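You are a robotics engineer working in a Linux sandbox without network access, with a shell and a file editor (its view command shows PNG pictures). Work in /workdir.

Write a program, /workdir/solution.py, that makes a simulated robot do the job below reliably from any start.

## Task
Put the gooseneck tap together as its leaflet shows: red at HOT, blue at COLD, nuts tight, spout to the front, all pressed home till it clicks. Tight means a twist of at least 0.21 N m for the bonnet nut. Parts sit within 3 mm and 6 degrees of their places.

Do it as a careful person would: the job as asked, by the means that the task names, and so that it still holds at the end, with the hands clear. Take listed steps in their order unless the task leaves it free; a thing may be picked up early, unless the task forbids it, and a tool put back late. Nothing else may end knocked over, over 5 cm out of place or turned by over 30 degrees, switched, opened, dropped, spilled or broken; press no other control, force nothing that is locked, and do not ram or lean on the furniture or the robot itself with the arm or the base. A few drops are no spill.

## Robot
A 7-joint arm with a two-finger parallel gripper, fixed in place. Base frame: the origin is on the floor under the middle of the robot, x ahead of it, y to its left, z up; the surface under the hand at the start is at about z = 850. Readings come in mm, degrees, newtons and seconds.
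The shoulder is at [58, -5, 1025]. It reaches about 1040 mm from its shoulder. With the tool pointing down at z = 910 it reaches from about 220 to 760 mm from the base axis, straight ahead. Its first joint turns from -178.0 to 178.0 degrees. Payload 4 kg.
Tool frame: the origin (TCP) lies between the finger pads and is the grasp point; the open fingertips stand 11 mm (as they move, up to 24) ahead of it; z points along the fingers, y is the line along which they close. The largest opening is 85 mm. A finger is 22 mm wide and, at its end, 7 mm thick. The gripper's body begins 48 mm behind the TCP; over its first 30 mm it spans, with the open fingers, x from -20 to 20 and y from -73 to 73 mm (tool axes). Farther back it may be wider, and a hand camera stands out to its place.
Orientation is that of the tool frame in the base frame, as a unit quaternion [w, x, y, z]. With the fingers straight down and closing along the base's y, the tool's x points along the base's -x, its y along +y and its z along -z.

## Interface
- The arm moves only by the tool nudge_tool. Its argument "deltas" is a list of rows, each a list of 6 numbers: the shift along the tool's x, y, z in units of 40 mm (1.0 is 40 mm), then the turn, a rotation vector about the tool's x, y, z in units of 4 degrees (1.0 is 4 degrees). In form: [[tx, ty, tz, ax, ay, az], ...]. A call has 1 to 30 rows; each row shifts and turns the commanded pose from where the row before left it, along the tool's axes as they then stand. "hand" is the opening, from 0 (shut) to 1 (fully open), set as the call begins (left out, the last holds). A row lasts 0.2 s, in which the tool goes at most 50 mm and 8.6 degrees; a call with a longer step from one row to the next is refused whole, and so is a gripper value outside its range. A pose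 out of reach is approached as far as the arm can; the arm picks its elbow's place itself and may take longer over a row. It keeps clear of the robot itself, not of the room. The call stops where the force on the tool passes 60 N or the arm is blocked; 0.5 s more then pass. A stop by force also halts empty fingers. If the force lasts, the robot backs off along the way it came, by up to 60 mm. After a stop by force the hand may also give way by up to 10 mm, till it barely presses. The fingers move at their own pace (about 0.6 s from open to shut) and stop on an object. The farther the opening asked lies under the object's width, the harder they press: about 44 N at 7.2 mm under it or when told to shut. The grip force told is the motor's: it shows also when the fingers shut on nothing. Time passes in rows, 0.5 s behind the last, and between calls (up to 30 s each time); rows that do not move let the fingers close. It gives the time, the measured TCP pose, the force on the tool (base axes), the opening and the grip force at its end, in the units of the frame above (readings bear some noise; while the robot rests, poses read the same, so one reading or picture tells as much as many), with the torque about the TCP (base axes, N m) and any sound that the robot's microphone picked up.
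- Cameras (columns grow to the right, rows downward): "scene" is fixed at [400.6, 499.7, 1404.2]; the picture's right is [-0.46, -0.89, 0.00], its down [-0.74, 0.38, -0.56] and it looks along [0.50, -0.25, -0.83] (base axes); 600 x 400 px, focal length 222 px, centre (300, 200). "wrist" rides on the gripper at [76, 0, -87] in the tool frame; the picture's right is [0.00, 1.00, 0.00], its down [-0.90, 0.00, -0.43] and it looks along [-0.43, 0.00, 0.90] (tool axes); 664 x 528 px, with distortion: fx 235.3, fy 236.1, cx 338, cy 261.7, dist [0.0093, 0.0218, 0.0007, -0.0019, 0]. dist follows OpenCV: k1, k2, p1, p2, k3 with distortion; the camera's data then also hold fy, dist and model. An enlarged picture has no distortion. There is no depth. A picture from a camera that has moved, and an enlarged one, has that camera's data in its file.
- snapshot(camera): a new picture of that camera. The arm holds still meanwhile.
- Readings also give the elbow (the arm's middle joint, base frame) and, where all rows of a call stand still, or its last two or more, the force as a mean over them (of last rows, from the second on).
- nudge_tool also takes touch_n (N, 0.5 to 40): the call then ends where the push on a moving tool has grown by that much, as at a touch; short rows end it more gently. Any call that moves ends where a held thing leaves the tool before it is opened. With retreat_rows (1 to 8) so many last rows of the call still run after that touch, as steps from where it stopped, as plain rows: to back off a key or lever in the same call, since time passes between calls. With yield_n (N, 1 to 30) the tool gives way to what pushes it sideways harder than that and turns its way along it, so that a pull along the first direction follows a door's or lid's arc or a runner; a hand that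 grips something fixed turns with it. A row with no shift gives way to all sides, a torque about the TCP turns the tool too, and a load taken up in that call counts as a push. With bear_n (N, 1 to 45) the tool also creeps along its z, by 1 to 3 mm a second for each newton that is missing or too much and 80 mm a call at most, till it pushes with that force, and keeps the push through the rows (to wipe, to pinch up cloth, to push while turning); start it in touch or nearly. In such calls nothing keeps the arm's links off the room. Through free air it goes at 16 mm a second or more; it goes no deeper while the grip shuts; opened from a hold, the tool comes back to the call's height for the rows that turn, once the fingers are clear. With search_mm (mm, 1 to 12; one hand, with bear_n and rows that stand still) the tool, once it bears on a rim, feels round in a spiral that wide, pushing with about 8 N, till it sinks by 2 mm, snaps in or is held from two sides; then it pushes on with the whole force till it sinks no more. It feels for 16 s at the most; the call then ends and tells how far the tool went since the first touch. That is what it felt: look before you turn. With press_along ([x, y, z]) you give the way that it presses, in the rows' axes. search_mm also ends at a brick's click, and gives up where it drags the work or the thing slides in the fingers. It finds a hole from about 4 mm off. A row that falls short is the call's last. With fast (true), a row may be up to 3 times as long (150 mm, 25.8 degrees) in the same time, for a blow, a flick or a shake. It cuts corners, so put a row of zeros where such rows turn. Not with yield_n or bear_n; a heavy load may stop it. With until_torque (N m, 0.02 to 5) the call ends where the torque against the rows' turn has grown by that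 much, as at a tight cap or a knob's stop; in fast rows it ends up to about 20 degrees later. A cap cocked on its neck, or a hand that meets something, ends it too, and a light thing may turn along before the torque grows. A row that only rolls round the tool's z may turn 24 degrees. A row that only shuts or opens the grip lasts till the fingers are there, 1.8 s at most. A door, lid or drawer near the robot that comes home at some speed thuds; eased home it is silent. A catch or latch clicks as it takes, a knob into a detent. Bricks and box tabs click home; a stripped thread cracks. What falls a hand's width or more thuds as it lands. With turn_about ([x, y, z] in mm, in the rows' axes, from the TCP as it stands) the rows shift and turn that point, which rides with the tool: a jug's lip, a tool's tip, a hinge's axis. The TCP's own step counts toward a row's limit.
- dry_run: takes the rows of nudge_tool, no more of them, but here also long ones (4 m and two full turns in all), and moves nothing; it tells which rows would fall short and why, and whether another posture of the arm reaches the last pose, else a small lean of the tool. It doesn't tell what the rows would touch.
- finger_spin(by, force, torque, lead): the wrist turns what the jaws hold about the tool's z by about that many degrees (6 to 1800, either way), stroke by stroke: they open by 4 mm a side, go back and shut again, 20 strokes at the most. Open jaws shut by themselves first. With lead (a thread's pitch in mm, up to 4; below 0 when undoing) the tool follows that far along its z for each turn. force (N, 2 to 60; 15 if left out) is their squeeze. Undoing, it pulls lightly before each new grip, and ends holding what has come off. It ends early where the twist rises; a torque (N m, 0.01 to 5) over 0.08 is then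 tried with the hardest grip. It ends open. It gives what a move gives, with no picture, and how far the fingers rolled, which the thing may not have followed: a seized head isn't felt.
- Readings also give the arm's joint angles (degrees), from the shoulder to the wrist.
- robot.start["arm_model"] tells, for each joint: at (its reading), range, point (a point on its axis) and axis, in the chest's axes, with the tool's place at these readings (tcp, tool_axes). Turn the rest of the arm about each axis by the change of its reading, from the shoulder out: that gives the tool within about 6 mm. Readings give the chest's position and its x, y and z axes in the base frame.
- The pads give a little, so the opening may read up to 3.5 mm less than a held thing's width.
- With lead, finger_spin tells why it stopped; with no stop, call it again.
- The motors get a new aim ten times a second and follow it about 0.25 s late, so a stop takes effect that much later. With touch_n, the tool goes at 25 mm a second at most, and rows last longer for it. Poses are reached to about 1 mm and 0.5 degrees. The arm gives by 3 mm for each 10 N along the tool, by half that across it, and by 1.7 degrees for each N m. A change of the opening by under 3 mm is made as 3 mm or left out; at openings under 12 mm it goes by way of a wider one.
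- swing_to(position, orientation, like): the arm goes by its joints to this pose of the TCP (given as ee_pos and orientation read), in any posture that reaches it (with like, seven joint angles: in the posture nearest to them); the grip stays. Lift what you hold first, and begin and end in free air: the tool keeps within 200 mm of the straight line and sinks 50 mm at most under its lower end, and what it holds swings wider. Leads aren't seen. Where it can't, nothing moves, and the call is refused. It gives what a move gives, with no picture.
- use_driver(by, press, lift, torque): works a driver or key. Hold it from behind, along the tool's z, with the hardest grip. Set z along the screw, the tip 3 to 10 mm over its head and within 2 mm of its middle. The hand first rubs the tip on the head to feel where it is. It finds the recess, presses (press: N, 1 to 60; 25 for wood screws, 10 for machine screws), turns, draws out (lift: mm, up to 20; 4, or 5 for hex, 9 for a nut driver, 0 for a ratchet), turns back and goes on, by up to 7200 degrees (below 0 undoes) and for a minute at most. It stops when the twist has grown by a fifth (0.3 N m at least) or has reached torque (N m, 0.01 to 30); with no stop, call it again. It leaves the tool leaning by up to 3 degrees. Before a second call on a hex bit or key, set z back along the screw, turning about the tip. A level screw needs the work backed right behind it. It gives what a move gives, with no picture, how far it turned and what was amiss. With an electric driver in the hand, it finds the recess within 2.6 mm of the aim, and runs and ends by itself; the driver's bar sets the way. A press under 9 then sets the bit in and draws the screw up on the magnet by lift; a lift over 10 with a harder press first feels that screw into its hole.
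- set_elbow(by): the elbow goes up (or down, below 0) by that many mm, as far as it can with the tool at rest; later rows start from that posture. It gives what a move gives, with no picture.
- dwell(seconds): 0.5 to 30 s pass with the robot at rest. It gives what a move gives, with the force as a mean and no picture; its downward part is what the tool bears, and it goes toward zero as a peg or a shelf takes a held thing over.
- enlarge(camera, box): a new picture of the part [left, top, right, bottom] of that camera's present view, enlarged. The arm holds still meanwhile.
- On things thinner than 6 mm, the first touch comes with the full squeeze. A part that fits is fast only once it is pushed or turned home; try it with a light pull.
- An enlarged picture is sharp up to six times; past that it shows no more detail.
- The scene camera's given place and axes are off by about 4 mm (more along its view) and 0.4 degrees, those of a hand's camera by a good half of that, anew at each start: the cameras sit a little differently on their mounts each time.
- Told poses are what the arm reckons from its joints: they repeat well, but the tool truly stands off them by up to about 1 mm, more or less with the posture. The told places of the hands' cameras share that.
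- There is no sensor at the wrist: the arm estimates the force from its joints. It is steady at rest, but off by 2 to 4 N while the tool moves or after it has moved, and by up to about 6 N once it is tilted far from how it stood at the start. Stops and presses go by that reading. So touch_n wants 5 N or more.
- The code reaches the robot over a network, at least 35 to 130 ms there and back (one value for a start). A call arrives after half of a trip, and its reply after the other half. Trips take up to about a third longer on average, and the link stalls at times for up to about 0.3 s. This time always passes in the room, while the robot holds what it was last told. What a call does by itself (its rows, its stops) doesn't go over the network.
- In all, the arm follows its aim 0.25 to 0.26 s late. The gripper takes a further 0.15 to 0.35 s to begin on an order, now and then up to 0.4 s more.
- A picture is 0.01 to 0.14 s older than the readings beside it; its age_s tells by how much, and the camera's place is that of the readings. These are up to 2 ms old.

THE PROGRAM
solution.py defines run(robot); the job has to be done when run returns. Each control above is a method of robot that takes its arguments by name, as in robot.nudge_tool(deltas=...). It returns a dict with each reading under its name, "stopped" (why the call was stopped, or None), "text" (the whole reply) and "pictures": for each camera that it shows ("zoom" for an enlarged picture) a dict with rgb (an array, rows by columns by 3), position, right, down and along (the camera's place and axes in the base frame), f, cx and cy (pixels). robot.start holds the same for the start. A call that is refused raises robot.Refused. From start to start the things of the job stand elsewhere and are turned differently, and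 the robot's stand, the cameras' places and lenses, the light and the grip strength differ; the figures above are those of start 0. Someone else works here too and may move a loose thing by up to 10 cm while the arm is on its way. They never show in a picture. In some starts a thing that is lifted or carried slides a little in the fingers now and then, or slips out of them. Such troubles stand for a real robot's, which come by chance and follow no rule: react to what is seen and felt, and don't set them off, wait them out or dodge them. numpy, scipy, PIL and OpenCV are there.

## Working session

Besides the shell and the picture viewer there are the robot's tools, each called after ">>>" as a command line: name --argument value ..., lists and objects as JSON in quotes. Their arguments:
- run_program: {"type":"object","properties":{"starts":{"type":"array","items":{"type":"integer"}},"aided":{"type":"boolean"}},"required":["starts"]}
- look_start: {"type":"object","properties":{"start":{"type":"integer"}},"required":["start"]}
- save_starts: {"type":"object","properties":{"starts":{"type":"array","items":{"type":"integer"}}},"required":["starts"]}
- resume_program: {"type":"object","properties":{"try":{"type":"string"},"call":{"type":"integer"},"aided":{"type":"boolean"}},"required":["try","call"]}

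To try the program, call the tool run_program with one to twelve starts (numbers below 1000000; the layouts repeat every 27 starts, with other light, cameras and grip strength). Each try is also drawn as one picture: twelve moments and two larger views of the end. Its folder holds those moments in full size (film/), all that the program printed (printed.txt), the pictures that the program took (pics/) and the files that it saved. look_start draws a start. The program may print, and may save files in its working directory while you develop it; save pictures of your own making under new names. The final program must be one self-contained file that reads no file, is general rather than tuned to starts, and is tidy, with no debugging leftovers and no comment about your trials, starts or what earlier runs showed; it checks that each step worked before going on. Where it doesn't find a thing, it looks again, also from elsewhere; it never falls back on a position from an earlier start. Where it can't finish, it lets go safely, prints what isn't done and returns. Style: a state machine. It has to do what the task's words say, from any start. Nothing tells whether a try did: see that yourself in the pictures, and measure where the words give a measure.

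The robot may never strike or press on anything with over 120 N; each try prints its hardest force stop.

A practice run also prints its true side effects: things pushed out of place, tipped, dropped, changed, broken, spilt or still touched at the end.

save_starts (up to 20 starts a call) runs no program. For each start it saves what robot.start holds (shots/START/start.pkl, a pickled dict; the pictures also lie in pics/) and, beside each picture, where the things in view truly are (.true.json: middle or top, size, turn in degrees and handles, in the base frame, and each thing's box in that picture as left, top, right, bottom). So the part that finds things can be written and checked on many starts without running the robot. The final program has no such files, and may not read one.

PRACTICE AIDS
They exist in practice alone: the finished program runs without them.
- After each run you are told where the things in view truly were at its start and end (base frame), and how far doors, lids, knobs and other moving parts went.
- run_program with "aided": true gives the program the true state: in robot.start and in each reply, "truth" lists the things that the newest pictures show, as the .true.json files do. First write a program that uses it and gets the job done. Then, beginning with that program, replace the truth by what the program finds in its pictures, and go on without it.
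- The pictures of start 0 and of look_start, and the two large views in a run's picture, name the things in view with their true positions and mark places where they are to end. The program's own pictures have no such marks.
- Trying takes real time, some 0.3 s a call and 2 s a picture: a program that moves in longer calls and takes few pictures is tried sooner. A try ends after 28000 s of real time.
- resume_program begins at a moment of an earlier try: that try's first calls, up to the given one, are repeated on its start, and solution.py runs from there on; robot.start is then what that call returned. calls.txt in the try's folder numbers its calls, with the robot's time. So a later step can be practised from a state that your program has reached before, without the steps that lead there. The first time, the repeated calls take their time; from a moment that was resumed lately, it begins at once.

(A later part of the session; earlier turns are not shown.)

```bash
cd /workdir; cat src/h_planner.py src/j_job.py
```

```text
# ---------------------------------------------------------------------------------------------
# Choosing grips
# ---------------------------------------------------------------------------------------------

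Plan = collections.namedtuple("Plan", "cost grip opening goal")


class Planner:
    """A grip is the tool's pose in the part's frame. The hand always comes straight down to it."""

    def __init__(self, bench):
        self.bench, self.kinematics = bench, bench.arm.kinematics

    def strain(self, tool, opening, obstacles):
        """How awkward it is to come down to this pose: 0 if easy, infinite if it can't be done."""
        room = min(obstacles.from_hand(tool.shifted(UP * rise), opening) for rise in (0, 20, 45, 80))
        if room < 1:
            return np.inf
        margin = min(self.kinematics.margin(self.kinematics.posture(tool.shifted(UP * rise))) for rise in (0, 85))
        return np.inf if margin < 7 else max(0, 25 - margin) + 4 * max(0, 9 - room)

    def grip(self, part, side, pitch, rest, drop):
        """The grip from that direction at which the pads cover most of the part, or None. The fingertips stay
        off the surface it lies on, and reach at most `drop` under zero when it is brought to the pose `rest`."""
        kind, R = part.kind, pointing_down(side, pitch)
        if abs((part.pose.R @ R)[2, 1]) > 0.25 or (part.pose.R @ R)[2, 2] > -0.4:
            return None
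        tip = fingertip(kind.width)
        across, depth = (g.ravel() for g in np.meshgrid(np.arange(-14, 14.1, 1), np.arange(0, 14.1, 0.5)))
        places = UP * np.mean(kind.grip) - np.outer(across, R[:, 0]) - np.outer(tip - depth, R[:, 2])
        corners = places[:, None] + np.array([(-PAD_HALF_WIDTH, 0, tip), (PAD_HALF_WIDTH, 0, tip)]) @ R.T
        on_pad = (np.outer(np.linspace(*kind.grip, 9), UP) - places[:, None]) @ R
        margins = np.minimum(PAD_HALF_WIDTH - np.abs(on_pad[..., 0]), tip - on_pad[..., 2])
        contact = np.clip(margins / 3, 0, 1).mean(1) * np.ptp(kind.grip)
        under = np.maximum(-(rest @ corners)[..., 2].min(1), 0)
        allowed = (under <= drop + 0.01) & ((part.pose @ corners)[..., 2].min(1) > part.points[:, 2].min() + 1.2)
        merit = np.where(allowed & (contact > 2.5), contact - 0.5 * under - 0.05 * np.hypot(across, depth - 8), -np.inf)
        grip = Pose(places[merit.argmax()], R)
        clear = hand_at(round(kind.width + 6)).distance(grip.local(kind.shape.surface)) > 0.5
        return grip if clear and merit.max() > -np.inf else None

    def plan(self, part, grip, obstacles, cost, goal=None):
        """The plan to take the part by this grip, with the fingers as wide as there is room for."""
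        tool = part.pose @ grip
        cost += sum(60 * abs(tool.R[:, 1] @ line) ** 20 for line in part.failed_grips)
        cost += 0.02 * abs(wrap(tool.yaw - self.bench.arm.tool.yaw))
        return min((Plan(cost + self.strain(tool, part.kind.width + spare, obstacles) + extra, grip, part.kind.width + spare, goal)
                    for spare, extra in ((13, 0), (7, 6))), key=lambda plan: plan.cost)

    def plans_to_seat(self, part, seat):
        """Grips by which the part can be put straight into its seat, the handiest first."""
        kind, obstacles, plans, at_seat = part.kind, self.bench.obstacles(part), [], {}
        for lean in (0, 12, 24, 36, 48, 60, 70, 80, 90, 100):
            if plans and min(plan.cost for plan in plans) < lean:
                break
            for pitch, side in itertools.product({-lean, lean}, kind.sides):
                grip = self.grip(part, side, pitch, Pose(-UP * kind.grip[0]), 0)
                if grip is None:
                    continue
                keys = [(pitch, (side + turn) % 360) for turn in kind.seatings]
                for key, turn in zip(keys, kind.seatings):
                    if key not in at_seat:
                        at_seat[key] = self.strain(seat @ spun(turn) @ grip, kind.width + 7, obstacles)
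                cost = lean + min(at_seat[key] for key in keys)
                if cost < np.inf:
                    plans.append(self.plan(part, grip, obstacles, cost))
        return sorted((plan for plan in plans if plan.cost < np.inf), key=lambda plan: plan.cost)

    def plans_to_turn(self, part, spots):
        """Grips by which the part can be set down on one of the spots, nearer to upright than it is."""
        kind, obstacles, plans, at_spot = part.kind, self.bench.obstacles(part), [], {}
        upside_down = part.pose.tilt > 135
        for lean in (120, 128, 136, 144, 152) if upside_down else (28, 36, 44, 52, 60):
            for pitch, side in itertools.product((-lean, lean), kind.sides):
                rest = kind.rests[upside_down] @ spun(-side + 180 * (pitch < 0))
                grip = self.grip(part, side, pitch, rest.shifted(-UP * 1.2), 7 if upside_down else 2)
                if grip is None:
                    continue
                if pitch not in at_spot:
                    drop = max(0, 1.2 - (rest @ grip @ hand_at(round(kind.width)).corners)[:, 2].min())
                    places = [spun(yaw, spot + UP * drop) for spot in spots for yaw in range(0, 360, 30)]
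                    at_spot[pitch] = min(((self.strain(place @ rest @ grip, kind.width + 10, obstacles) + 3 * drop, place)
                                          for place in places), key=lambda found: found[0])
                cost, place = at_spot[pitch]
                if cost < np.inf:
                    plans.append(self.plan(part, grip, obstacles, cost, place @ rest))
        return sorted((plan for plan in plans if plan.cost < np.inf), key=lambda plan: plan.cost)

    def handiest(self, tools, opening, obstacles):
        """The indices of those tool poses that can be reached, the handiest first."""
        costs = [self.strain(tool, opening, obstacles) + 0.02 * abs(wrap(tool.yaw - self.bench.arm.tool.yaw)) for tool in tools]
        return [i for i in np.argsort(costs) if costs[i] < np.inf]


# ---------------------------------------------------------------------------------------------
# The job
# ---------------------------------------------------------------------------------------------

State = enum.Enum("State", "SURVEY NEXT LOCATE PICK SET_DOWN INSERT SCREW CHECK PRESS INSPECT RECOVER GIVE_UP DONE")


class Job:
    """The state machine. Each state has a method of its name, which returns the next state."""
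    WHOLE_BENCH = (530, 110), (260, 600)    # its middle and half its size
    PATIENCE = 7                            # the setbacks that one step may have
    TIGHT = 0.45                            # N m

    def __init__(self, robot):
        self.robot, self.arm = robot, Arm(robot)
        self.bench = Bench(self.arm)
        self.eye, self.finder, self.planner = Eye(self.arm, self.bench), Finder(self.bench), Planner(self.bench)
        self.leaflet, self.body = Thing(LEAFLET), Part(BODY_KIND)
        self.loose = [Part(kind) for kind, _ in STEPS]
        self.bench.things = [self.leaflet, self.body] + self.loose
        self.mounted = []    # a Placed solid for each step that is done
        self.spots = []      # level places that parts have been taken from
        self.part = self.plan = None
        self.setbacks = self.presses = self.sweeps = 0
        self.clicked = self.tight = False
        self.trouble = None

    def run(self):
        state = State.SURVEY
        while state is not State.DONE:
            note("==", state.name, self.part and self.part.kind.name)  #dev
            try:
                state = getattr(self, state.name.lower())()
            except (Setback, self.robot.Refused) as trouble:
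                note("!! SETBACK", state.name, self.part and self.part.kind.name, trouble, loud=True)  #dev
                self.trouble, self.setbacks = trouble, self.setbacks + 1
                state = State.RECOVER if self.setbacks <= self.PATIENCE else State.GIVE_UP

    @property
    def place(self):
        """Where the part of this step belongs, in the body's frame."""
        kind, (x, y) = STEPS[len(self.mounted)]
        return Pose((x, y, kind.seat))

    @property
    def seat(self):
        return self.body.pose @ self.place

    @property
    def carried(self):
        return self.arm.tool @ self.bench.grasp

    @property
    def gap(self):
        """How far the held part is over its seat."""
        return self.carried.p[2] - self.seat.p[2]

    # ----- looking for things -----

    def sweep(self):
        """Pictures of the whole bench, each time from another side."""
        self.sweeps += 1
        x = 520 if self.leaflet.pose is None else np.clip(self.leaflet.pose.p[0] - 170, 430, 570)
        return self.eye.sweep(x, -90 if self.sweeps % 2 else 90)

    def review(self, part, views, centre, half):
        """Finds the part anew in wide views, and with it all else that is no longer where it was."""
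        astray = [(part, centre, half)]
        for other in [self.body] + self.loose:
            if other in self.bench.standing(part) and sum(v.inside(v.project(other.middle), 40) for v in views) > 1:
                if self.finder.fit(other, other.pose, views, 3)[0] < 0.7 * Finder.FOUND:
                    astray.append((other, other.middle[:2], (120, 120)))
        for other, _, _ in astray:
            other.pose = None
        for other, centre, half in sorted(astray, key=lambda a: -a[0].shape.radius):
            self.finder.find(other, views, centre, half)

    def pin_down(self, part):
        """Finds the part exactly: where it was last, or else around there, or else anywhere on the bench."""
        def confirmed():
            radius = min(part.shape.radius + 14, 90)
            return part.pose is not None and self.finder.confirm(part, self.eye.looks(part.middle, radius))

        if confirmed():
            return
        areas = [self.WHOLE_BENCH] if part.pose is None else [(part.middle[:2], (135, 135)), self.WHOLE_BENCH]
        part.decoys = []
        for area in areas:
            views = self.sweep() if area is self.WHOLE_BENCH else self.eye.looks(np.r_[area[0], self.bench.table + 20], 130, 340)
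            self.review(part, views, *area)
            while part.pose is not None and len(part.decoys) < 4:
                if confirmed():
                    return
                part.decoys.append(part.middle)
                self.finder.find(part, views, *area)
        raise Setback(f"the {part.kind.name} is not to be found")

    def body_is_still(self, view):
        """Corrects the body's pose by one picture; tells whether it stands where it stood."""
        body, others = self.body, self.finder.screens(self.body)
        score, near = search(body.shape, [body.pose], [view], 6, 1, others)[0]
        pose = refine(body.shape, near, [view], (0.3, 0.3, 0.02, 0.01, 0.01, 0.3), others, (1, 0.6, 0.4), body.pose)
        note("body", round(score, 2), round(quality(body.shape, pose, [view], others), 2), near.p - body.pose.p, pose.p - body.pose.p, round(pose.yaw - body.pose.yaw, 2))  #dev
        if score < 0.22 or norm(near.p - body.pose.p) > 2.5:
            return False
        body.pose = pose
        return True

    # ----- moves that several states use -----

    def go_over(self, tools, opening, lift=0):
        """Goes over the handiest of these tool poses that there is a way to; gives its index."""
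        for index in self.planner.handiest(tools, opening, self.bench.obstacles(self.part))[:5]:
            if self.bench.travel(self.bench.above(tools[index], lift)):
                return index
        raise Setback("there is no way to the place")

    def let_go(self, spare=7):
        self.part.pose, self.bench.held = self.carried, None
        self.arm.set_hand(self.part.kind.width + spare)
        self.bench.withdraw()

    def holds(self):
        return abs(self.arm.opening - self.part.kind.width) < 5

    def draw_from_holder(self):
        """Sets the held part upright, so that it does not wedge, and draws it out slowly."""
        part, arm = self.part, self.arm
        if part.stowed:
            self.bench.things.append(Thing(part.kind.holder, Pose(part.pose.p)))
            part.shape, part.stowed = part.kind.shape, False
        upright = arm.aim.turned(rotation_onto(part.pose.axis, UP), part.pose @ (0, 0, 11))
        arm.move(upright.shifted(UP * 2), 1)
        arm.move(upright.shifted(UP * 28), 2)

    def feed(self, tool):
        """Lowers the held part into its seat until it bears, and feels for the opening if it meets a rim."""
        kind, arm = self.part.kind, self.arm
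        aside = self.body.pose.R @ -Y_AXIS * kind.sidestep
        if not arm.move(tool.shifted(aside + UP * (kind.entry + 4)), 5, touch_n=8):
            raise Setback("something is in the way over the seat")
        arm.move(tool.shifted(UP * (kind.entry + 3)))
        for _ in range(2):
            arm.move(arm.aim.shifted(-UP * (self.gap + 2)), 2.5, touch_n=6)
            note("touch at gap", round(self.gap, 1), self.seat.local(self.carried.p))  #dev
            if self.gap < kind.engaged or not self.holds():
                break
            arm.press(12, search_mm=4)
        if self.gap > kind.engaged or not self.holds():
            raise Setback("the part has not gone in")

    def push_home(self):
        """Presses the held part until it clicks or is down; a keyed part is turned to and fro if it sticks."""
        kind, arm = self.part.kind, self.arm
        clicks = arm.clicks
        for force in (min(kind.press, 22), kind.press):
            if arm.clicks == clicks:
                arm.press(force)
        for turn in (5, -10, 15, -20, 10) if kind.period == 180 else ():
            if self.gap > 1.5:
                arm.press(kind.press, blend(arm.aim, arm.aim.turned(rot(UP * turn), self.carried.p), 5, 1))
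        note("pressed to gap", round(self.gap, 1), self.seat.local(self.carried.p), arm.clicks - clicks)  #dev
        self.clicked = arm.clicks > clicks
        arm.press(1.5)

    # ----- the states -----

    def survey(self):
        """Finds the leaflet and the body, calibrates the camera on the body, and finds the loose parts."""
        self.bench.go_home()
        self.eye.error = Pose()
        views, scene = self.sweep(), self.robot.start["pictures"]["scene"]
        self.leaflet.pose = self.finder.find_leaflet(views + [View(scene, told_pose(scene))])
        if not self.finder.find(self.body, views, *self.WHOLE_BENCH):
            raise Setback("the tap body is not to be found")
        if self.eye.calibrate(self.body) < Finder.FOUND:
            raise Setback("the tap body does not look as it should")
        note("calibrated", self.eye.error.p, rotvec(self.eye.error.R), self.body.pose.p, self.body.pose.yaw, self.leaflet.pose.p)  #dev
        for view in views:
            view.camera = view.camera @ self.eye.error
        for part in sorted(self.loose, key=lambda part: -part.shape.radius):
            found = self.finder.find(part, views, *self.WHOLE_BENCH, None if part.kind.clicks else part.kind.rests[:1])
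            if found and part.kind is SPOUT_KIND:
                self.bench.headroom = 70
        return State.NEXT

    def next(self):
        """Takes up the leaflet's next step."""
        self.setbacks = self.presses = 0
        self.clicked = self.tight = False
        if len(self.mounted) == len(STEPS):
            return State.INSPECT
        parts = [part for part in self.loose if part.kind is STEPS[len(self.mounted)][0]]
        self.part = min(parts, key=lambda part: np.inf if part.pose is None else norm(part.pose.p))
        return State.LOCATE

    def locate(self):
        self.pin_down(self.part)
        return State.PICK

    def pick(self):
        """Takes the part by a grip that serves to put it in, or else to lay it down a better way."""
        part, arm, bench = self.part, self.arm, self.bench
        plans = self.planner.plans_to_seat(part, self.seat)
        if not plans and part.pose.tilt > 45:
            plans = self.planner.plans_to_turn(part, self.spots[-6:] + [np.r_[part.middle[:2], part.points[:, 2].min()]])
        for self.plan in plans[:6]:
            arm.set_hand(self.plan.opening)
            if bench.travel(bench.above(part.pose @ self.plan.grip)):
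                break
        else:
            raise Setback(f"there is no way to grip the {part.kind.name}")
        grip = self.plan.grip
        note("plan", round(self.plan.cost), grip.p, round(grip.yaw), round(180 - grip.tilt), self.plan.opening, self.plan.goal and self.plan.goal.p)  #dev
        lowest = (part.pose @ grip @ hand_at(round(arm.opening)).corners)[:, 2].min()
        arm.move((part.pose @ grip).shifted(UP * (part.points[:, 2].max() + 14 - lowest)), 5, touch_n=8)
        view, others = self.eye.take(part.middle, part.shape.radius + 8), self.finder.screens(part)
        pose = refine(part.shape, part.pose, [view], (0.3, 0.3, 0.05, 0.1, 0.1, 1), others, (1, 0.6, 0.4))
        note("hover", round(self.finder.score(part, pose, [view]), 2), pose.p - part.pose.p)  #dev
        if self.finder.score(part, pose, [view]) < 0.7 * Finder.FOUND:
            raise Setback(f"the {part.kind.name} is not where it was")
        part.pose, tool = pose, pose @ grip
        arm.move(tool, 4, touch_n=8)
        if arm.tool.p[2] < tool.p[2] + 2:
            arm.set_hand(0)
        if not self.holds():
            part.failed_grips.append(tool.R[:, 1])
            raise Setback(f"the fingers have not got the {part.kind.name}")
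        grasp = arm.tool.inverse() @ part.pose
        bench.held, bench.grasp = part, grasp.shifted(-Y_AXIS * (grasp @ (UP * np.mean(part.kind.grip)))[1])
        if part.kind.holder and part.pose.tilt < 20:
            self.draw_from_holder()
        elif part.pose.tilt < 1 and part.pose.p[2] < bench.table + TRAY_RIM and part.shape.radius > 15:
            self.spots.append(part.pose.p)
        bench.withdraw()
        if not self.holds():
            raise Setback(f"the {part.kind.name} has slipped out")
        return State.INSERT if self.plan.goal is None else State.SET_DOWN

    def set_down(self):
        """Lays the held part down as planned, to take it again by a better grip."""
        tool = self.plan.goal @ self.plan.grip
        self.go_over([tool], self.arm.opening + 10)
        self.arm.move(tool.shifted(-UP * 0.5), 3, touch_n=7)
        if not self.holds():
            raise Setback("the part has slipped out")
        self.let_go(10)
        self.part.pose = self.part.pose.shifted(UP * (self.plan.goal.p[2] - self.part.pose.p[2]))
        self.part.failed_grips = []
        return State.LOCATE

    def insert(self):
        """Carries the part over its seat, looks at both, and puts it in."""
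        kind, arm, bench = self.part.kind, self.arm, self.bench
        aside = Pose(-Y_AXIS * kind.sidestep)
        tools = [self.seat @ aside @ spun(turn) @ bench.grasp.inverse() for turn in kind.seatings]
        turn = kind.seatings[self.go_over(tools, arm.opening + 7, kind.entry + 15)]
        if not self.body_is_still(self.eye.take(self.body.pose @ (self.place.p[0] / 3, 0, 65), 75)):
            self.pin_down(self.body)
            raise Setback("the tap body was not where it had been")
        if self.finder.in_hand(self.eye.take(self.carried @ kind.shape.middle, kind.shape.radius + 10)) < 0.15:
            raise Setback("the part is not to be seen in the hand")
        self.feed(self.seat @ spun(turn) @ bench.grasp.inverse())
        if kind is not NUT_KIND:
            self.push_home()
        elif arm.tool.tilt > 177:
            return State.SCREW
        self.let_go()
        return State.CHECK

    def screw(self):
        """Runs the nut down its thread, and tightens it with the hardest grip."""
        part, arm, bench = self.part, self.arm, self.bench
        if not bench.held:
            nut = spun(part.pose.yaw, np.r_[self.seat.p[:2], part.pose.p[2]])
            grips = [Pose(UP * (NUT_KIND.grip[0] + fingertip(NUT_KIND.width)), pointing_down(side)) for side in NUT_KIND.sides]
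            arm.set_hand(NUT_KIND.width + 13)
            grip = grips[self.go_over([nut @ grip for grip in grips], arm.opening)]
            if not arm.move(nut @ grip, 4, touch_n=8):
                raise Setback("the fingers have not got round the nut")
            arm.set_hand(0)
            bench.held, bench.grasp = part, grip.inverse()
        for _ in range(4):
            arm.call("finger_spin", by=1440, force=15, torque=0.3, lead=1.6)
            if arm.stopped:
                break
        note("spun to gap", round(self.gap, 1), self.seat.local(self.carried.p))  #dev
        arm.set_hand(0)
        slack = arm.moment[2]
        for _ in range(7):
            arm.follow([arm.aim.turned(rot(-UP * 3), self.carried.p)])
            self.tight = min(arm.moment[2], arm.moment[2] - slack + 0.1) > self.TIGHT
            if self.tight:
                break
        note("tight", self.tight, arm.moment[2], slack)  #dev
        self.let_go(13)
        return State.CHECK

    def check(self):
        """Looks whether the part is home, and if it is not, what is left to do."""
        part, kind, body = self.part, self.part.kind, self.body
        part.pose = spun(part.pose.yaw, self.seat.p)
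        views = self.eye.looks(body.pose @ (self.place.p[0] / 2, 0, 85), 80)
        if not self.finder.confirm(body, views):
            part.pose = None
            self.pin_down(body)
            part.pose = self.seat
            raise Setback("the tap body was not where it had been")
        score, part.pose = self.finder.in_seat(part, self.seat, views)
        gap, askew = part.pose.p[2] - self.seat.p[2], min(abs(wrap(part.pose.yaw - self.seat.yaw - turn)) for turn in kind.seatings)
        note("check", round(score, 2), self.seat.local(part.pose.p), round(part.pose.tilt, 1), round(askew, 1), self.clicked, self.tight)  #dev
        if score < 0.7 * Finder.FOUND:
            part.pose = Pose(np.r_[self.seat.p[:2], self.bench.table])
            return State.LOCATE
        down, self.presses = gap < 1.8, self.presses + 1
        if down and (self.tight if kind is NUT_KIND else self.clicked or not kind.clicks or self.presses > 2):
            self.mounted.append(Placed(kind.shape, spun(part.pose.yaw - body.pose.yaw, self.place.p)))
            body.shape = Shape(BODY.solids + self.mounted, BODY.lines)
            self.loose.remove(part)
            self.bench.things.remove(part)
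            return State.NEXT
        if self.presses > 6:
            self.setbacks = self.PATIENCE
            raise Setback(f"the {kind.name} does not go home")
        if gap < kind.engaged + 2 and kind is NUT_KIND:
            return State.SCREW
        return State.PRESS if gap < kind.engaged + 2 and kind.flat_top and self.presses % 3 else State.PICK

    def press(self):
        """Presses on the part's top with the shut fingers."""
        arm, top = self.arm, np.r_[self.seat.p[:2], self.part.points[:, 2].max()]
        arm.set_hand(0)
        tools = [Pose(top + UP * fingertip(0), pointing_down(yaw)) for yaw in ALL_ROUND]
        tool, clicks = tools[self.go_over(tools, 0, 20)], arm.clicks
        arm.move(tool.shifted(-UP * 4), 3, touch_n=6)
        for force in (25, 35, 45):
            if arm.clicks == clicks:
                arm.press(force)
        self.clicked |= arm.clicks > clicks
        self.bench.withdraw()
        return State.CHECK

    def inspect(self):
        """A last look at the whole tap, which also leaves the hand clear of it."""
        self.part = None
        views = self.eye.looks(self.body.pose @ (0, -15, 110), 100, 300)
        if not self.finder.confirm(self.body, views):
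            self.pin_down(self.body)
        print("The tap is put together.")
        return State.DONE

    def recover(self):
        """Backs off after a setback, and goes on from what the hand still holds."""
        part, arm, bench = self.part, self.arm, self.bench
        arm.wait(2)
        if bench.held and not self.holds():
            part.pose, bench.held = self.carried, None
            part.pose = part.pose if self.at_seat() else Pose(np.r_[part.middle[:2], bench.table])
        if part and not bench.held:
            arm.set_hand(max(arm.opening, part.kind.width + 7))
        bench.withdraw()
        if self.setbacks % 3 == 2:
            bench.go_home()
        if self.body.pose is None and part:
            self.pin_down(self.body)
        if bench.held:
            return State.INSERT if self.plan.goal is None else State.SET_DOWN
        if part:
            return State.CHECK if self.at_seat() else State.LOCATE
        return State.INSPECT if self.mounted else State.SURVEY

    def at_seat(self):
        pose = self.part.pose
        return pose is not None and norm(pose.p[:2] - self.seat.p[:2]) < 10 and pose.p[2] > self.seat.p[2] - 10

    def give_up(self):
        """Puts down what the hand holds, where it was taken from, and tells what is not done."""
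        try:
            if self.bench.held:
                self.bench.withdraw()
                tool = self.part.pose @ self.plan.grip
                if self.bench.travel(self.bench.above(tool)):
                    self.arm.move(tool, 4, touch_n=7)
                    self.let_go()
            self.bench.withdraw()
        except (Setback, self.robot.Refused):
            pass
        missing = ", ".join(kind.name for kind, _ in STEPS[len(self.mounted):]) or "the last look"
        print(f"Stopped, because {self.trouble}. Not done: {missing}.")
        return State.DONE


def run(robot):
    Job(robot).run()
```

```bash
cd /workdir; cat dev/mk.sh dev/tail.py dev/lg.sh dev/show.py dev/base.py; ls runs | tail -20; ls runs/014_start22 | head -40
```

```text
#!/bin/bash
# mk.sh [RUN STEP]: development build (resuming at that step of that run); mk.sh final: the plain program
cd /workdir
if [ "$1" = final ]; then cat src/[a-y]_*.py | grep -v '#dev$' > solution.py
else cat src/[a-y]_*.py dev/tail.py > solution.py
  if [ -n "$1" ]; then echo "RESUME='/workdir/runs/$1/state_$2.pkl'" >> solution.py; grep "#### step $2 " runs/$1/log.txt; else echo "RESUME=None" >> solution.py; fi
fi
python3 -m py_compile solution.py && wc -l solution.py


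# ---- development only: logging ----
import os, pickle, time, json, traceback, re
np.set_printoptions(precision=2, suppress=True, linewidth=250)
_LOG = open('log.txt', 'a')
_VIEWS = []
_ROBOT = [None]
_T0 = time.time()
def note(*a, loud=False):
    line = re.sub(r'np\.float\d+\(([^)]*)\)', r'\1', ' '.join(map(str, a))).replace('array', '')
    line = re.sub(r'\s+', ' ', line).replace('[ ', '[').replace(' ]', ']').replace(' ,', ',')
    print(f"[{getattr(_ROBOT[0], '_n', 0) - 1} {time.time() - _T0:.0f}s]", line, file=_LOG, flush=True)
    if loud: print(line[:150])
log = note
_STD = ('time_s', 'ee_pos', 'orientation', 'contact_force', 'moment', 'gripper_width', 'finger_force', 'joint angles', 'elbow', 'chest position', 'chest axes', "joints allow a turn about the tool's z of")
def _call(self, control, **kw):
    _ROBOT[0] = self.robot
    o = getattr(self.robot, control)(**kw)
    self.read(o); self.aim = self.tool
    extra = [l for l in o['text'].split('\n') if l.split(':')[0] not in _STD and l.strip()]
    k = {a: (len(b) if a == 'deltas' else np.round(b, 2).tolist()) for a, b in kw.items() if a not in ('press_along', 'like', 'orientation')}
    note('.', control[:6], str(k).replace("'", ""), f"p={self.tool.p} yaw={self.tool.yaw:.0f} tilt={180 - self.tool.tilt:.1f} F={self.force} M={self.moment} w={self.opening}/{o['finger_force']} q={self.joints.round().astype(int)}", (o['stopped'] or '')[:60], [l[:150] for l in extra if not l.startswith(('stopped', 'mean force'))] or '')
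Arm.call = _call
_take = Eye.take
def _take2(self, point, radius):
    _ROBOT[0] = self.arm.robot
    v = _take(self, point, radius)
    v.n = self.arm.robot._n - 1
    _VIEWS.append(dict(n=v.n, f=v.f, c=v.centre, camera=(v.camera.p, v.camera.R), tool=(self.arm.tool.p, self.arm.tool.R), w=self.arm.opening, point=point, radius=radius))
    pickle.dump(_VIEWS, open('views.pkl', 'wb'))
    note('. picture', np.round(point), round(radius), 'from', np.round(v.camera.p))
    return v
Eye.take = _take2
START = int(os.getcwd().split('start')[-1].split('_')[0]) if 'start' in os.getcwd() else -1
def truth(name):
    th = {}
    for cam in ('scene', 'wrist'):
        for t in json.load(open(f'/workdir/shots/{START % 27}/pics/000_{cam}.true.json'))['things']:
            if name in t['name']: th[tuple(t['centre'])] = t
    return list(th.values())
def true_place(name, p):
    t = min(truth(name), key=lambda t: norm(p - t['centre']), default=None)
    return t and f"| truth off {(p - t['centre']).round(1)} yaw {t['yaw']} tilt {t['tilt']}"

def _state(job):
    P = lambda p: None if p is None else (p.p, p.R)
    return dict(error=P(job.eye.error), offsets=job.eye.offsets, table=job.bench.table, headroom=job.bench.headroom, leaflet=P(job.leaflet.pose), body=P(job.body.pose),
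                loose=[(p.kind.name, P(p.pose)) for p in job.loose], mounted=[P(m.frame) for m in job.mounted], spots=job.spots,
                holders=[(t.shape is ROD_KIND.holder, P(t.pose)) for t in job.bench.things if t.shape in (ROD_KIND.holder, SPOUT_KIND.holder)], lens={k: v for k, v in job.eye.lens.items()}, model=job.robot.start['arm_model'])
def _restore(job, s):
    P = lambda p: None if p is None else Pose(*p)
    job.eye.error, job.eye.offsets, job.bench.table, job.bench.headroom, job.leaflet.pose, job.body.pose, job.spots = P(s['error']), s['offsets'], s['table'], s['headroom'], P(s['leaflet']), P(s['body']), s['spots']
    kinds = {k.name: k for k, _ in STEPS}
    job.loose = [Part(kinds[n]) for n, _ in s['loose']]
    for p, (_, q) in zip(job.loose, s['loose']): p.pose = P(q)
    job.mounted = [Placed(k.shape, P(q)) for (k, _), q in zip(STEPS, s['mounted'])]
    job.body.shape = Shape(BODY.solids + job.mounted, BODY.lines)
    job.bench.things = [job.leaflet, job.body] + job.loose + [Thing((ROD_KIND if r else SPOUT_KIND).holder, P(q)) for r, q in s['holders']]
    job.sweeps = 1
_next = Job.next
def _next2(self):
    n = self.robot._n - 1
    pickle.dump(_state(self), open(f'state_{len(self.mounted)}.pkl', 'wb'))
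    note('#### step', len(self.mounted), 'after call', n)
    return _next(self)
Job.next = _next2
def run(robot):
    try:
        if RESUME:
            s = pickle.load(open(RESUME, 'rb'))
            robot.start.setdefault('arm_model', s['model']); robot.start['pictures'] = dict(wrist=s['lens'])
            job = Job(robot); _restore(job, s); job.survey = lambda: State.NEXT
        else:
            job = Job(robot)
        job.run()
        note('finished')
    except Exception:
        note(traceback.format_exc()); print(traceback.format_exc())
#!/bin/bash
d=$(ls -d /workdir/runs/$1* | tail -1)
grep -vE '^\[[^]]*\] \. ' $d/log.txt | cut -c1-${2:-200}
from base import *
V=Views(sys.argv[1]); ns=[int(a) for a in sys.argv[2:]]
sheet([V[n].rgb[...,::-1] for n in ns],min(len(ns),4 if len(ns)>9 else 3),'/workdir/dev/m1.png',400 if len(ns)>9 else 500,txt=ns)
import pickle,sys,glob,json,time
for f in sorted(glob.glob('/workdir/src/[a-y]_*.py')): exec(compile(open(f).read(),f,'exec'))
np.set_printoptions(precision=2,suppress=True,linewidth=170)
def draw(v,items,scale=2,crop=True,m=25,others=(),txt=''):
    im=cv2.resize(np.ascontiguousarray(v.rgb[...,::-1]),None,fx=scale,fy=scale,interpolation=cv2.INTER_CUBIC); A=[]
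    for sh,pose in items:
        U=(v.project(pose@v.visible_edges(sh,pose,others)[0])+.5)*scale-.5; A.append(U)
        for u in U: cv2.circle(im,(int(u[0]*16),int(u[1]*16)),int(4*scale+8),(0,255,0),-1,cv2.LINE_AA,4)
    U=np.vstack(A) if A else []
    if crop and len(U):
        lo=np.maximum(U.min(0)-m,0).astype(int); hi=(U.max(0)+m).astype(int); im=im[lo[1]:hi[1],lo[0]:hi[0]].copy()
    return im
def sheet(ims,cols,out,size=None,txt=None):
    if size: ims=[cv2.resize(i,None,fx=size/max(i.shape[:2]),fy=size/max(i.shape[:2]),interpolation=cv2.INTER_AREA) if i.size else np.zeros((9,9,3),np.uint8) for i in ims]
    h=max(i.shape[0] for i in ims); w=max(i.shape[1] for i in ims); M=np.zeros(((len(ims)+cols-1)//cols*h,cols*w,3),np.uint8)
    for k,i in enumerate(ims):
        M[k//cols*h:k//cols*h+i.shape[0],k%cols*w:k%cols*w+i.shape[1]]=i
        if txt: cv2.putText(M,str(txt[k]),(k%cols*w+3,k//cols*h+14),0,.45,(0,255,255),1)
    cv2.imwrite(out,M)
def loadpic(run,n):
    d=json.load(open(f'/workdir/runs/{run}/pics/{n:03d}_zoom.json')); d['rgb']=cv2.imread(f'/workdir/runs/{run}/pics/{n:03d}_zoom.png')[...,::-1].copy(); return d
def mkview(pic,mount,off,w=85):
    told=Pose(np.array(pic['position'])-off,np.array([pic['right'],pic['down'],pic['along']]).T)
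    return View(pic,told@Pose(mount[:3],rot(mount[3:])),told@MOUNT.inverse(),w)
def truth(start,name):
    th={}
    for cam in ('scene','wrist'):
        for t in json.load(open(f'/workdir/shots/{start%27}/pics/000_{cam}.true.json'))['things']:
            if name in t['name']: th[tuple(t['centre'])]=t
    return list(th.values())
def rundir(run):
    return run if run.startswith('/') else sorted(glob.glob(f'/workdir/runs/{run}*'))[-1]
class Views(dict):
    def __init__(s,run):
        d=rundir(run); s.info={}; V=pickle.load(open(d+'/views.pkl','rb'))
        files=sorted(glob.glob(d+'/pics/*_zoom.png'),key=lambda f:int(f.split('/')[-1].split('_')[0]))
        files=files[-len(V):]
        for v,f in zip(V,files): s.info[v['n']]=(v,f)
    def __missing__(s,n):
        v,f=s.info[n]; s[n]=View(dict(rgb=cv2.imread(f)[...,::-1].copy(),f=v['f'],cx=v['c'][0],cy=v['c'][1]),Pose(*v['camera']),[(hand_at(round(v['w'])),Pose(*v['tool']))]); s[n].tool=Pose(*v['tool']); s[n].point=v['point']; return s[n]
def alltruth(start):
    th={}
    for cam in ('scene','wrist'):
        for t in json.load(open(f'/workdir/shots/{start%27}/pics/000_{cam}.true.json'))['things']: th[(t['name'],tuple(t['centre']))]=t
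    return list(th.values())
def survey_views(start,calibrated=True):
    d=f'/workdir/runs/013_start{start}'; V=Views(d); vs=[V[n] for n in sorted(V.info)[:8]]
    import os
    if calibrated and os.path.exists(d+'/cal.pkl'):
        c=pickle.load(open(d+'/cal.pkl','rb'))
        for v in vs: v.camera=v.camera@Pose(c['p'],c['R'])
        return vs,Pose(*c['body'])
    t=truth(start,'tap body')[0]
    return vs,spun(t['yaw'],np.r_[t['centre'][:2],850])
def note(*a,**k): print(*a)
def true_place(*a): return ''
006_start5
006_start7
007_start0
008_start0
009_start0
010_start0
011_start0
012_start0
013_start10
013_start14
013_start18
013_start2
013_start20
013_start22
013_start23
013_start26
013_start6
013_start9
014_start0
014_start22
calls.txt
film
film.png
log.txt
pics
printed.txt
solution.py
state_0.pkl
state_1.pkl
state_2.pkl
state_3.pkl
state_4.pkl
state_5.pkl
state_6.pkl
state_7.pkl
state_8.pkl
state_9.pkl
views.pkl
```

```bash
cd /workdir; dev/lg.sh 014_start22 190 | head -150
```

```text
[-1 0s] == SURVEY None
[18 46s] find tap body [(0.69, ([502., 98., 885.]), 0), (0.35, ([511., 149., 885.]), 0), (0.25, ([513., 97., 885.]), 0)]
[32 82s] calibrated [0.86 -2.26 -0.52] [-0.01 0.09 -0.] [503.79 99.86 849.89] 80.52255560106946 [669.3 85.85 849.41]
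[32 103s] find spout [(0.75, ([578., -194., 923.]), 2), (0.57, ([592., -192., 923.]), 2), (0.53, ([569., -193., 923.]), 2)]
[32 105s] find pull rod [(0.55, ([461., 461., 894.]), 1), (0.2, ([422., 497., 894.]), 1), (0.2, ([432., 483., 894.]), 0)]
[32 109s] find bell cover [(0.84, ([407., 494., 874.]), 0), (0.76, ([518., 378., 875.]), 0), (0.56, ([516., 154., 877.]), 7)]
[32 113s] find bell cover [(0.76, ([518., 378., 875.]), 0), (0.56, ([516., 154., 877.]), 7), (0.45, ([512., 160., 870.]), 0)]
[32 116s] find hot cartridge [(0.5, ([386., 342., 886.]), 0), (0.09, ([523., -254., 875.]), 0), (0.03, ([524., -245., 880.]), 0)]
[32 118s] find cold cartridge [(0.45, ([365., 176., 882.]), 0), (0.0, ([707., -42., 886.]), 0)]
[32 134s] find cross handle [(0.67, ([397., -207., 867.]), 0), (0.59, ([448., -311., 866.]), 0), (0.59, ([397., -207., 868.]), 180)]
[32 148s] find cross handle [(0.59, ([448., -311., 866.]), 0), (0.5, ([447., -312., 867.]), 180), (0.25, ([696., -413., 868.]), 180)]
[32 156s] find bonnet nut [(0.83, ([509., 437., 861.]), 0), (0.8, ([500., 315., 862.]), 0), (0.53, ([501., 311., 855.]), 0)]
[32 163s] find bonnet nut [(0.8, ([500., 315., 862.]), 0), (0.53, ([501., 311., 855.]), 0), (0.3, ([520., -249., 857.]), 0)]
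[32 167s] find hot button [(0.68, ([523., -254., 866.]), 180), (0.44, ([523., -254., 860.]), 6), (0.4, ([523., -255., 865.]), 90)]
[32 172s] find cold button [(0.34, ([618., -59., 861.]), 180), (0.33, ([619., -61., 859.]), 90), (0.28, ([619., -55., 859.]), 90)]
[32 172s] == NEXT None
[32 172s] #### step 0 after call 32
[32 172s] == LOCATE hot cartridge
[36 194s] confirm hot cartridge 0.72 [386.6 342. 886.] -44.3 0.0 | truth off [-0.4 -0. 0.] yaw 134.0 tilt 0
[36 194s] == PICK hot cartridge
[38 197s] plan 0 [0. 0. 62.47] 0 0 20.8 None
[40 199s] hover 0.72 [0.43 -0.23 0.01]
[43 204s] !! SETBACK PICK hot cartridge the hot cartridge has slipped out
[43 204s] == RECOVER hot cartridge
[46 206s] == LOCATE hot cartridge
[50 212s] confirm hot cartridge 0.69 [388.1 341.7 887.] -234.7 0.1 | truth off [1.1 -0.3 1.] yaw 134.0 tilt 0
[50 212s] == PICK hot cartridge
[52 215s] plan 0 [0. 0. 62.47] -240 0 20.8 None
[54 217s] hover 0.74 [0.38 0.2 -0.01]
[57 224s] == INSERT hot cartridge
[59 228s] body 0.73 0.7 [0. 0. 0.] [-0.03 0.08 0.] -0.13
[60 229s] in hand [0.46 0.72] [(([0.35, -0.03, 0.06]), ([-0.06, -0.11, 0.51])), (([-0.81, 0., 3.12]), ([-0.36, -0.52, 2.78]))]
[63 235s] touch at gap 21.9 [0.45 0.15 21.89]
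[66 242s] pressed to gap 0.1 [1. -1.15 0.08] 0
[69 248s] == CHECK hot cartridge
[73 253s] confirm tap body 0.71 [503.7 100. 884.9] 80.4 0.0 | truth off [-0.3 -0. -0.1] yaw 81.0 tilt 0
[73 254s] check 0.63 [0.02 -0.29 0.58] 0.9 5.5 False False
[73 254s] == NEXT hot cartridge
[73 254s] #### step 1 after call 73
[73 254s] == LOCATE cold cartridge
[77 262s] confirm cold cartridge 0.2 [365.3 175.8 881.8] 80.7 0.0 | truth off [0.3 -0.2 0.8] yaw 81.0 tilt 0
[81 273s] find cold cartridge [(0.36, ([365., 176., 881.]), 0), (0.12, ([362., 181., 885.]), 0), (0.09, ([372., 173., 884.]), 0)]
[85 282s] confirm cold cartridge 0.2 [365.1 175.8 881.8] -98.8 0.0 | truth off [0.1 -0.2 0.8] yaw 81.0 tilt 0
[85 286s] find cold cartridge [(0.12, ([362., 181., 885.]), 0), (0.09, ([372., 173., 884.]), 0), (0.05, ([363., 187., 858.]), 90)]
[101 323s] find cold cartridge [(0.08, ([361., 185., 860.]), 90), (0.07, ([357., 171., 856.]), 90), (0.06, ([372., 167., 863.]), 90)]
[101 323s] !! SETBACK LOCATE cold cartridge the cold cartridge is not to be found
[101 323s] == RECOVER cold cartridge
[104 334s] == LOCATE cold cartridge
[121 368s] find cold cartridge [(0.43, ([365., 176., 882.]), 0), (0.09, ([362., 167., 859.]), 90), (0.06, ([369., 183., 861.]), 90)]
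[121 372s] find cold button [(0.2, ([619., -61., 859.]), 90), (0.19, ([619., -59., 863.]), 180), (0.12, ([619., -55., 858.]), 90)]
[125 392s] confirm cold cartridge 0.24 [364.9 175.9 882.1] 81.7 0.1 | truth off [-0.1 -0.1 1.1] yaw 81.0 tilt 0
[125 401s] find cold cartridge [(0.09, ([362., 167., 859.]), 90), (0.06, ([369., 183., 861.]), 90), (0.05, ([372., 168., 863.]), 90)]
[125 401s] !! SETBACK LOCATE cold cartridge the cold cartridge is not to be found
[125 401s] == RECOVER cold cartridge
[130 417s] == LOCATE cold cartridge
[146 450s] find cold cartridge [(0.41, ([366., 176., 882.]), 0), (0.09, ([362., 184., 859.]), 90), (0.07, ([357., 171., 856.]), 90)]
[150 466s] confirm cold cartridge 0.24 [365.3 176. 881.9] 81.5 0.0 | truth off [0.3 -0. 0.9] yaw 81.0 tilt 0
[150 475s] find cold cartridge [(0.09, ([362., 184., 859.]), 90), (0.07, ([357., 171., 856.]), 90), (0.06, ([373., 182., 864.]), 90)]
[150 475s] !! SETBACK LOCATE cold cartridge the cold cartridge is not to be found
[150 475s] == RECOVER cold cartridge
[153 484s] == LOCATE cold cartridge
[169 517s] find cold cartridge [(0.43, ([365., 176., 881.]), 0), (0.08, ([363., 167., 859.]), 90), (0.08, ([356., 181., 858.]), 90)]
[173 534s] confirm cold cartridge 0.21 [365.1 176.1 881.5] 80.9 0.1 | truth off [0.1 0.1 0.5] yaw 81.0 tilt 0
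[173 544s] find cold cartridge [(0.08, ([363., 167., 859.]), 90), (0.08, ([356., 181., 858.]), 90), (0.06, ([368., 183., 860.]), 90)]
[173 544s] !! SETBACK LOCATE cold cartridge the cold cartridge is not to be found
[173 544s] == RECOVER cold cartridge
[176 553s] == LOCATE cold cartridge
[192 587s] find cold cartridge [(0.41, ([365., 176., 882.]), 0), (0.1, ([360., 185., 859.]), 90), (0.08, ([357., 171., 856.]), 90)]
[196 604s] confirm cold cartridge 0.45 [365.4 176.1 881.1] 81.7 0.1 | truth off [0.4 0.1 0.1] yaw 81.0 tilt 0
[196 604s] == PICK cold cartridge
[198 609s] plan 8 [0. 0. 62.47] -20 0 20.8 None
[200 610s] hover 0.51 [0. 0.29 0.]
[203 615s] == INSERT cold cartridge
[205 619s] body 0.61 0.64 [0. 0. 0.] [0.24 0.04 0.] -0.04
[206 620s] in hand [0.53 0.58] [(([-0.15, 0.02, 0.09]), ([0.03, -0.43, 0.13])), (([-0.96, -0.02, 0.63]), ([-0.04, -0.84, 3.4]))]
[209 625s] touch at gap 21.1 [0.23 -0.2 21.12]
[211 629s] pressed to gap 0.3 [0.29 -0.68 0.31] 0
[214 634s] == CHECK cold cartridge
[218 638s] confirm tap body 0.69 [504. 99.8 901.9] 80.6 0.0 | truth off [-0. -0.2 16.9] yaw 81.0 tilt 0
[218 638s] check 0.57 [0.05 -0.65 0.59] 0.1 3.5 False False
[218 638s] == NEXT cold cartridge
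[218 638s] #### step 2 after call 218
[218 638s] == LOCATE bonnet nut
[223 648s] confirm bonnet nut 0.74 [499.8 315. 863.1] 30.0 0.0 | truth off [-0.2 0. 1.1] yaw -90.0 tilt 0
[223 648s] == PICK bonnet nut
[226 653s] plan 13 [0. 0. 25.24] -90 0 43 None
[228 655s] hover 0.76 [-0.11 0.42 0.]
[231 660s] == INSERT bonnet nut
[233 666s] body 0.62 0.6 [0. 0. 0.] [-0.29 0.03 -0.] -0.25
[234 667s] in hand [0.16 0.66] [(([0.21, -0.13, 0.25]), ([-0.16, -0.28, -1.41])), (([0.43, -0.25, -3.73]), ([-1.34, -1.63, -0.72]))]
[237 674s] touch at gap 5.9 [0.62 -0.08 5.86]
[237 674s] == SCREW bonnet nut
[239 789s] spun to gap 1.8 [0.53 -0.1 1.76]
[241 793s] tight True 0.51 0.03
[243 796s] == CHECK bonnet nut
[247 801s] confirm tap body 0.67 [504.3 99.7 901.9] 80.4 0.0 | truth off [0.3 -0.3 16.9] yaw 81.0 tilt 0
[247 801s] check 0.65 [0.04 0.25 0.65] 0.6 7.0 False True
[247 801s] == NEXT bonnet nut
[247 801s] #### step 3 after call 247
[247 801s] == LOCATE bonnet nut
[251 807s] confirm bonnet nut 0.69 [508.9 437.1 862.6] 30.8 0.0 | truth off [-0.1 0.1 0.6] yaw 91.0 tilt 0
[251 807s] == PICK bonnet nut
[253 811s] plan 13 [0. 0. 25.24] 90 0 43 None
[255 814s] hover 0.8 [-0.06 0.01 0.02]
[258 819s] == INSERT bonnet nut
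[260 824s] body 0.63 0.67 [0. 0. 0.] [-0.31 0.18 0.] -0.12
[261 826s] in hand [0.75 0.71] [(([0.09, 0.17, -0.12]), ([0.18, -0.69, 0.06])), (([0., 0.14, -0.16]), ([0.44, -1.51, 0.13]))]
[264 835s] touch at gap 5.4 [0.07 0.05 5.37]
[264 835s] == SCREW bonnet nut
[266 977s] spun to gap -0.6 [-0.25 0.37 -0.63]
[270 984s] tight True 0.59 -0.19
[272 986s] == CHECK bonnet nut
[276 991s] confirm tap body 0.68 [503.9 99.8 901.9] 80.5 0.0 | truth off [-0.1 -0.2 16.9] yaw 81.0 tilt 0
[276 991s] check 0.7 [-0. 0.02 0.26] 0.2 3.9 False True
[276 991s] == NEXT bonnet nut
[276 991s] #### step 4 after call 276
[276 991s] == LOCATE bell cover
[280 998s] confirm bell cover 0.7 [407.7 493.1 877.5] 0.1 0.0 | truth off [-0.3 0.1 0.5] yaw -100.0 tilt 0
[280 998s] == PICK bell cover
[282 1000s] plan 0 [0. 0. 35.16] -180 0 56.9 None
[284 1002s] hover 0.62 [0.1 -0. 0.01]
[287 1008s] == INSERT bell cover
[289 1017s] body 0.64 0.66 [0. 0. 0.] [0.06 -0.01 0.] -0.12
[290 1018s] in hand [0.68 0.72] [(([0.07, 0.02, 0.1]), ([0.06, 0.11, 0.])), (([-2.2, -0.01, 0.72]), ([0.17, -1.72, 0.09]))]
[293 1029s] touch at gap 0.1 [-0.26 -0.36 0.06]
[295 1036s] pressed to gap -0.0 [-0.25 -0.52 -0.03] 0
[298 1041s] == CHECK bell cover
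[302 1046s] confirm tap body 0.66 [504.1 99.8 901.9] 80.5 0.0 | truth off [0.1 -0.2 16.9] yaw 81.0 tilt 0
[302 1047s] check 0.64 [-0.11 -0.25 0.1] 0.5 0.0 False False
[302 1047s] == NEXT bell cover
[302 1047s] #### step 5 after call 302
[302 1047s] == LOCATE bell cover
[306 1052s] confirm bell cover 0.59 [517.7 378.2 877.3] 0.1 0.0 | truth off [-0.3 0.2 0.3] yaw 159.0 tilt 0
[306 1052s] == PICK bell cover
[308 1055s] plan 0 [0. 0. 35.16] -120 0 56.9 None
[310 1057s] hover 0.6 [-0.09 0.01 0.]
[313 1063s] == INSERT bell cover
[315 1068s] body 0.65 0.61 [0. 0. 0.] [-0.05 -0.02 0.] 0.05
[316 1070s] in hand [0.65 0.64] [(([0.02, -0.02, -0.09]), ([-0.17, 0.19, -0.])), (([0.3, -0.01, -0.18]), ([-0.22, 0.45, -0.01]))]
[319 1080s] touch at gap 0.1 [0.05 0.18 0.11]
[321 1086s] pressed to gap -0.1 [0.32 0.14 -0.09] 0
[324 1091s] == CHECK bell cover
[328 1097s] confirm tap body 0.65 [504. 99.8 901.9] 80.5 0.0 | truth off [-0. -0.2 16.9] yaw 81.0 tilt 0
[328 1097s] check 0.71 [-0.26 0.45 0.29] 0.6 0.0 False False
[328 1097s] == NEXT bell cover
[328 1097s] #### step 6 after call 328
[328 1097s] == LOCATE pull rod
[332 1103s] confirm pull rod 0.66 [460.7 460.3 893.8] 0.8 1.9 | truth off [-0.3 0.3 -0.2] yaw -90.0 tilt 2
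[332 1103s] == PICK pull rod
[334 1105s] plan 3 [0. 0. 85.99] -120 0 27 None
```

```bash
cd /workdir; dev/lg.sh 014_start0 190 | head -70; grep picture runs/014_start0/log.txt | awk '{print $1}' | tr '\n' ' '
```

```text
[-1 0s] == SURVEY None
[19 47s] find tap body [(0.51, ([551., 192., 885.]), 0), (0.32, ([552., 189., 885.]), 0), (0.3, ([526., 149., 885.]), 0)]
[32 83s] calibrated [-2.32 -2.49 4.78] [0.03 0.12 -0.15] [548.73 195.49 850.22] 60.91852909296023 [673.43 188.19 854.57]
[32 102s] find spout [(0.6, ([577., -90., 923.]), 2), (0.25, ([465., 425., 925.]), 1), (0.25, ([496., 448., 924.]), 1)]
[32 103s] find pull rod [(0.46, ([462., 562., 894.]), 2), (0.28, ([426., 430., 894.]), 1), (0.23, ([555., 508., 894.]), 1)]
[32 106s] find bell cover [(0.81, ([570., 509., 876.]), 0), (0.79, ([546., 596., 873.]), 0), (0.52, ([579., 240., 870.]), 0)]
[32 109s] find bell cover [(0.79, ([546., 596., 873.]), 0), (0.52, ([579., 240., 870.]), 0), (0.31, ([494., 488., 878.]), 0)]
[32 111s] find hot cartridge [(0.42, ([414., 435., 883.]), 0)]
[32 113s] find cold cartridge [(0.19, ([398., 247., 882.]), 0), (0.06, ([604., -8., 877.]), 0)]
[32 128s] find cross handle [(0.69, ([449., -11., 867.]), 0), (0.51, ([449., -10., 868.]), 180), (0.42, ([362., -128., 862.]), 0)]
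[32 141s] find cross handle [(0.42, ([362., -128., 862.]), 0), (0.25, ([772., -445., 863.]), 180), (0.23, ([698., -445., 862.]), 180)]
[32 148s] find bonnet nut [(0.8, ([500., 416., 862.]), 0), (0.8, ([501., 487., 859.]), 0), (0.45, ([498., 483., 862.]), 4)]
[32 153s] find bonnet nut [(0.8, ([501., 487., 859.]), 0), (0.45, ([498., 483., 862.]), 4), (0.37, ([687., -271., 858.]), 0)]
[32 157s] find hot button [(0.55, ([592., -75., 862.]), 171), (0.44, ([592., -75., 857.]), 0), (0.36, ([592., -75., 860.]), 90)]
[32 163s] find cold button [(0.49, ([607., -10., 864.]), 169), (0.29, ([609., -11., 865.]), 90), (0.29, ([607., -9., 859.]), 0)]
[32 163s] == NEXT None
[32 163s] #### step 0 after call 32
[32 163s] == LOCATE hot cartridge
[36 187s] confirm hot cartridge 0.66 [414.5 434.7 887.7] -210.2 0.0 | truth off [0.5 0.7 1.7] yaw 151.0 tilt 0
[36 187s] == PICK hot cartridge
[38 190s] plan 0 [0. 0. 62.47] -180 0 20.8 None
[40 192s] hover 0.71 [-0.28 0.07 -0.01]
[43 198s] == INSERT hot cartridge
[45 204s] body 0.67 0.68 [0. 0. 0.] [0.12 -0.09 0.] -0.05
[46 205s] in hand [0.67 0.63] [(([-0.15, 0.04, 0.06]), ([-0.29, -0.07, -0.48])), (([-1.11, 0.04, 2.02]), ([-0.13, 0.42, -0.81]))]
[49 210s] touch at gap 20.5 [0.7 -0.2 20.52]
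[51 214s] pressed to gap 1.2 [0.9 -0.61 1.23] 0
[54 219s] == CHECK hot cartridge
[58 224s] confirm tap body 0.69 [548.8 195.4 885.2] 60.9 0.0 | truth off [0.8 0.4 0.2] yaw 61.0 tilt 0
[58 224s] check 0.49 [0.54 -0.3 1.07] 0.7 3.1 False False
[58 224s] == NEXT hot cartridge
[58 224s] #### step 1 after call 58
[58 224s] == LOCATE cold cartridge
[74 261s] find cold cartridge [(0.15, ([398., 247., 881.]), 0), (0.05, ([394., 256., 859.]), 90), (0.05, ([603., -11., 884.]), 0)]
[74 261s] !! SETBACK LOCATE cold cartridge the cold cartridge is not to be found
[74 261s] == RECOVER cold cartridge
[77 272s] == LOCATE cold cartridge
[93 307s] find cold cartridge [(0.09, ([398., 248., 881.]), 0), (0.04, ([615., -2., 859.]), 90), (0.04, ([606., -20., 864.]), 90)]
[93 307s] !! SETBACK LOCATE cold cartridge the cold cartridge is not to be found
[93 307s] == RECOVER cold cartridge
[98 321s] == LOCATE cold cartridge
[114 349s] find cold cartridge [(0.15, ([398., 247., 881.]), 0), (0.05, ([394., 256., 860.]), 90), (0.04, ([404., 240., 861.]), 90)]
[114 349s] !! SETBACK LOCATE cold cartridge the cold cartridge is not to be found
[114 349s] == RECOVER cold cartridge
[117 359s] == LOCATE cold cartridge
[133 392s] find cold cartridge [(0.1, ([398., 247., 881.]), 0), (0.04, ([614., -2., 859.]), 90), (0.03, ([616., -15., 858.]), 90)]
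[133 392s] !! SETBACK LOCATE cold cartridge the cold cartridge is not to be found
[133 392s] == RECOVER cold cartridge
[136 401s] == LOCATE cold cartridge
[152 436s] find cold cartridge [(0.13, ([398., 247., 881.]), 0), (0.05, ([393., 256., 859.]), 90), (0.04, ([602., -12., 882.]), 0)]
[152 436s] !! SETBACK LOCATE cold cartridge the cold cartridge is not to be found
[152 436s] == RECOVER cold cartridge
[157 453s] == LOCATE cold cartridge
[173 488s] find cold cartridge [(0.1, ([398., 248., 882.]), 0), (0.03, ([616., -14., 857.]), 90), (0.03, ([605., 2., 863.]), 90)]
[173 488s] !! SETBACK LOCATE cold cartridge the cold cartridge is not to be found
[173 488s] == RECOVER cold cartridge
[176 500s] == LOCATE cold cartridge
[193 534s] find cold cartridge [(0.15, ([398., 247., 881.]), 0), (0.06, ([602., -10., 886.]), 0), (0.05, ([393., 256., 860.]), 90)]
[193 534s] !! SETBACK LOCATE cold cartridge the cold cartridge is not to be found
[193 534s] == RECOVER cold cartridge
[196 544s] == LOCATE cold cartridge
[212 578s] find cold cartridge [(0.1, ([398., 248., 881.]), 0), (0.04, ([616., -13., 859.]), 90), (0.03, ([401., 257., 859.]), 90)]
[212 578s] !! SETBACK LOCATE cold cartridge the cold cartridge is not to be found
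[212 578s] == GIVE_UP cold cartridge
[213 586s] finished
[5 [7 [9 [11 [13 [15 [17 [19 [21 [24 [26 [28 [30 [32 [34 [36 [40 [45 [46 [56 [58 [60 [62 [64 [66 [68 [70 [72 [74 [79 [81 [83 [85 [87 [89 [91 [93 [100 [102 [104 [106 [108 [110 [112 [114 [119 [121 [123 [125 [127 [129 [131 [133 [138 [140 [142 [144 [146 [148 [150 [152 [159 [161 [163 [165 [167 [169 [171 [173 [178 [180 [182 [184 [186 [188 [190 [193 [198 [200 [202 [204 [206 [208 [210 [212 
```

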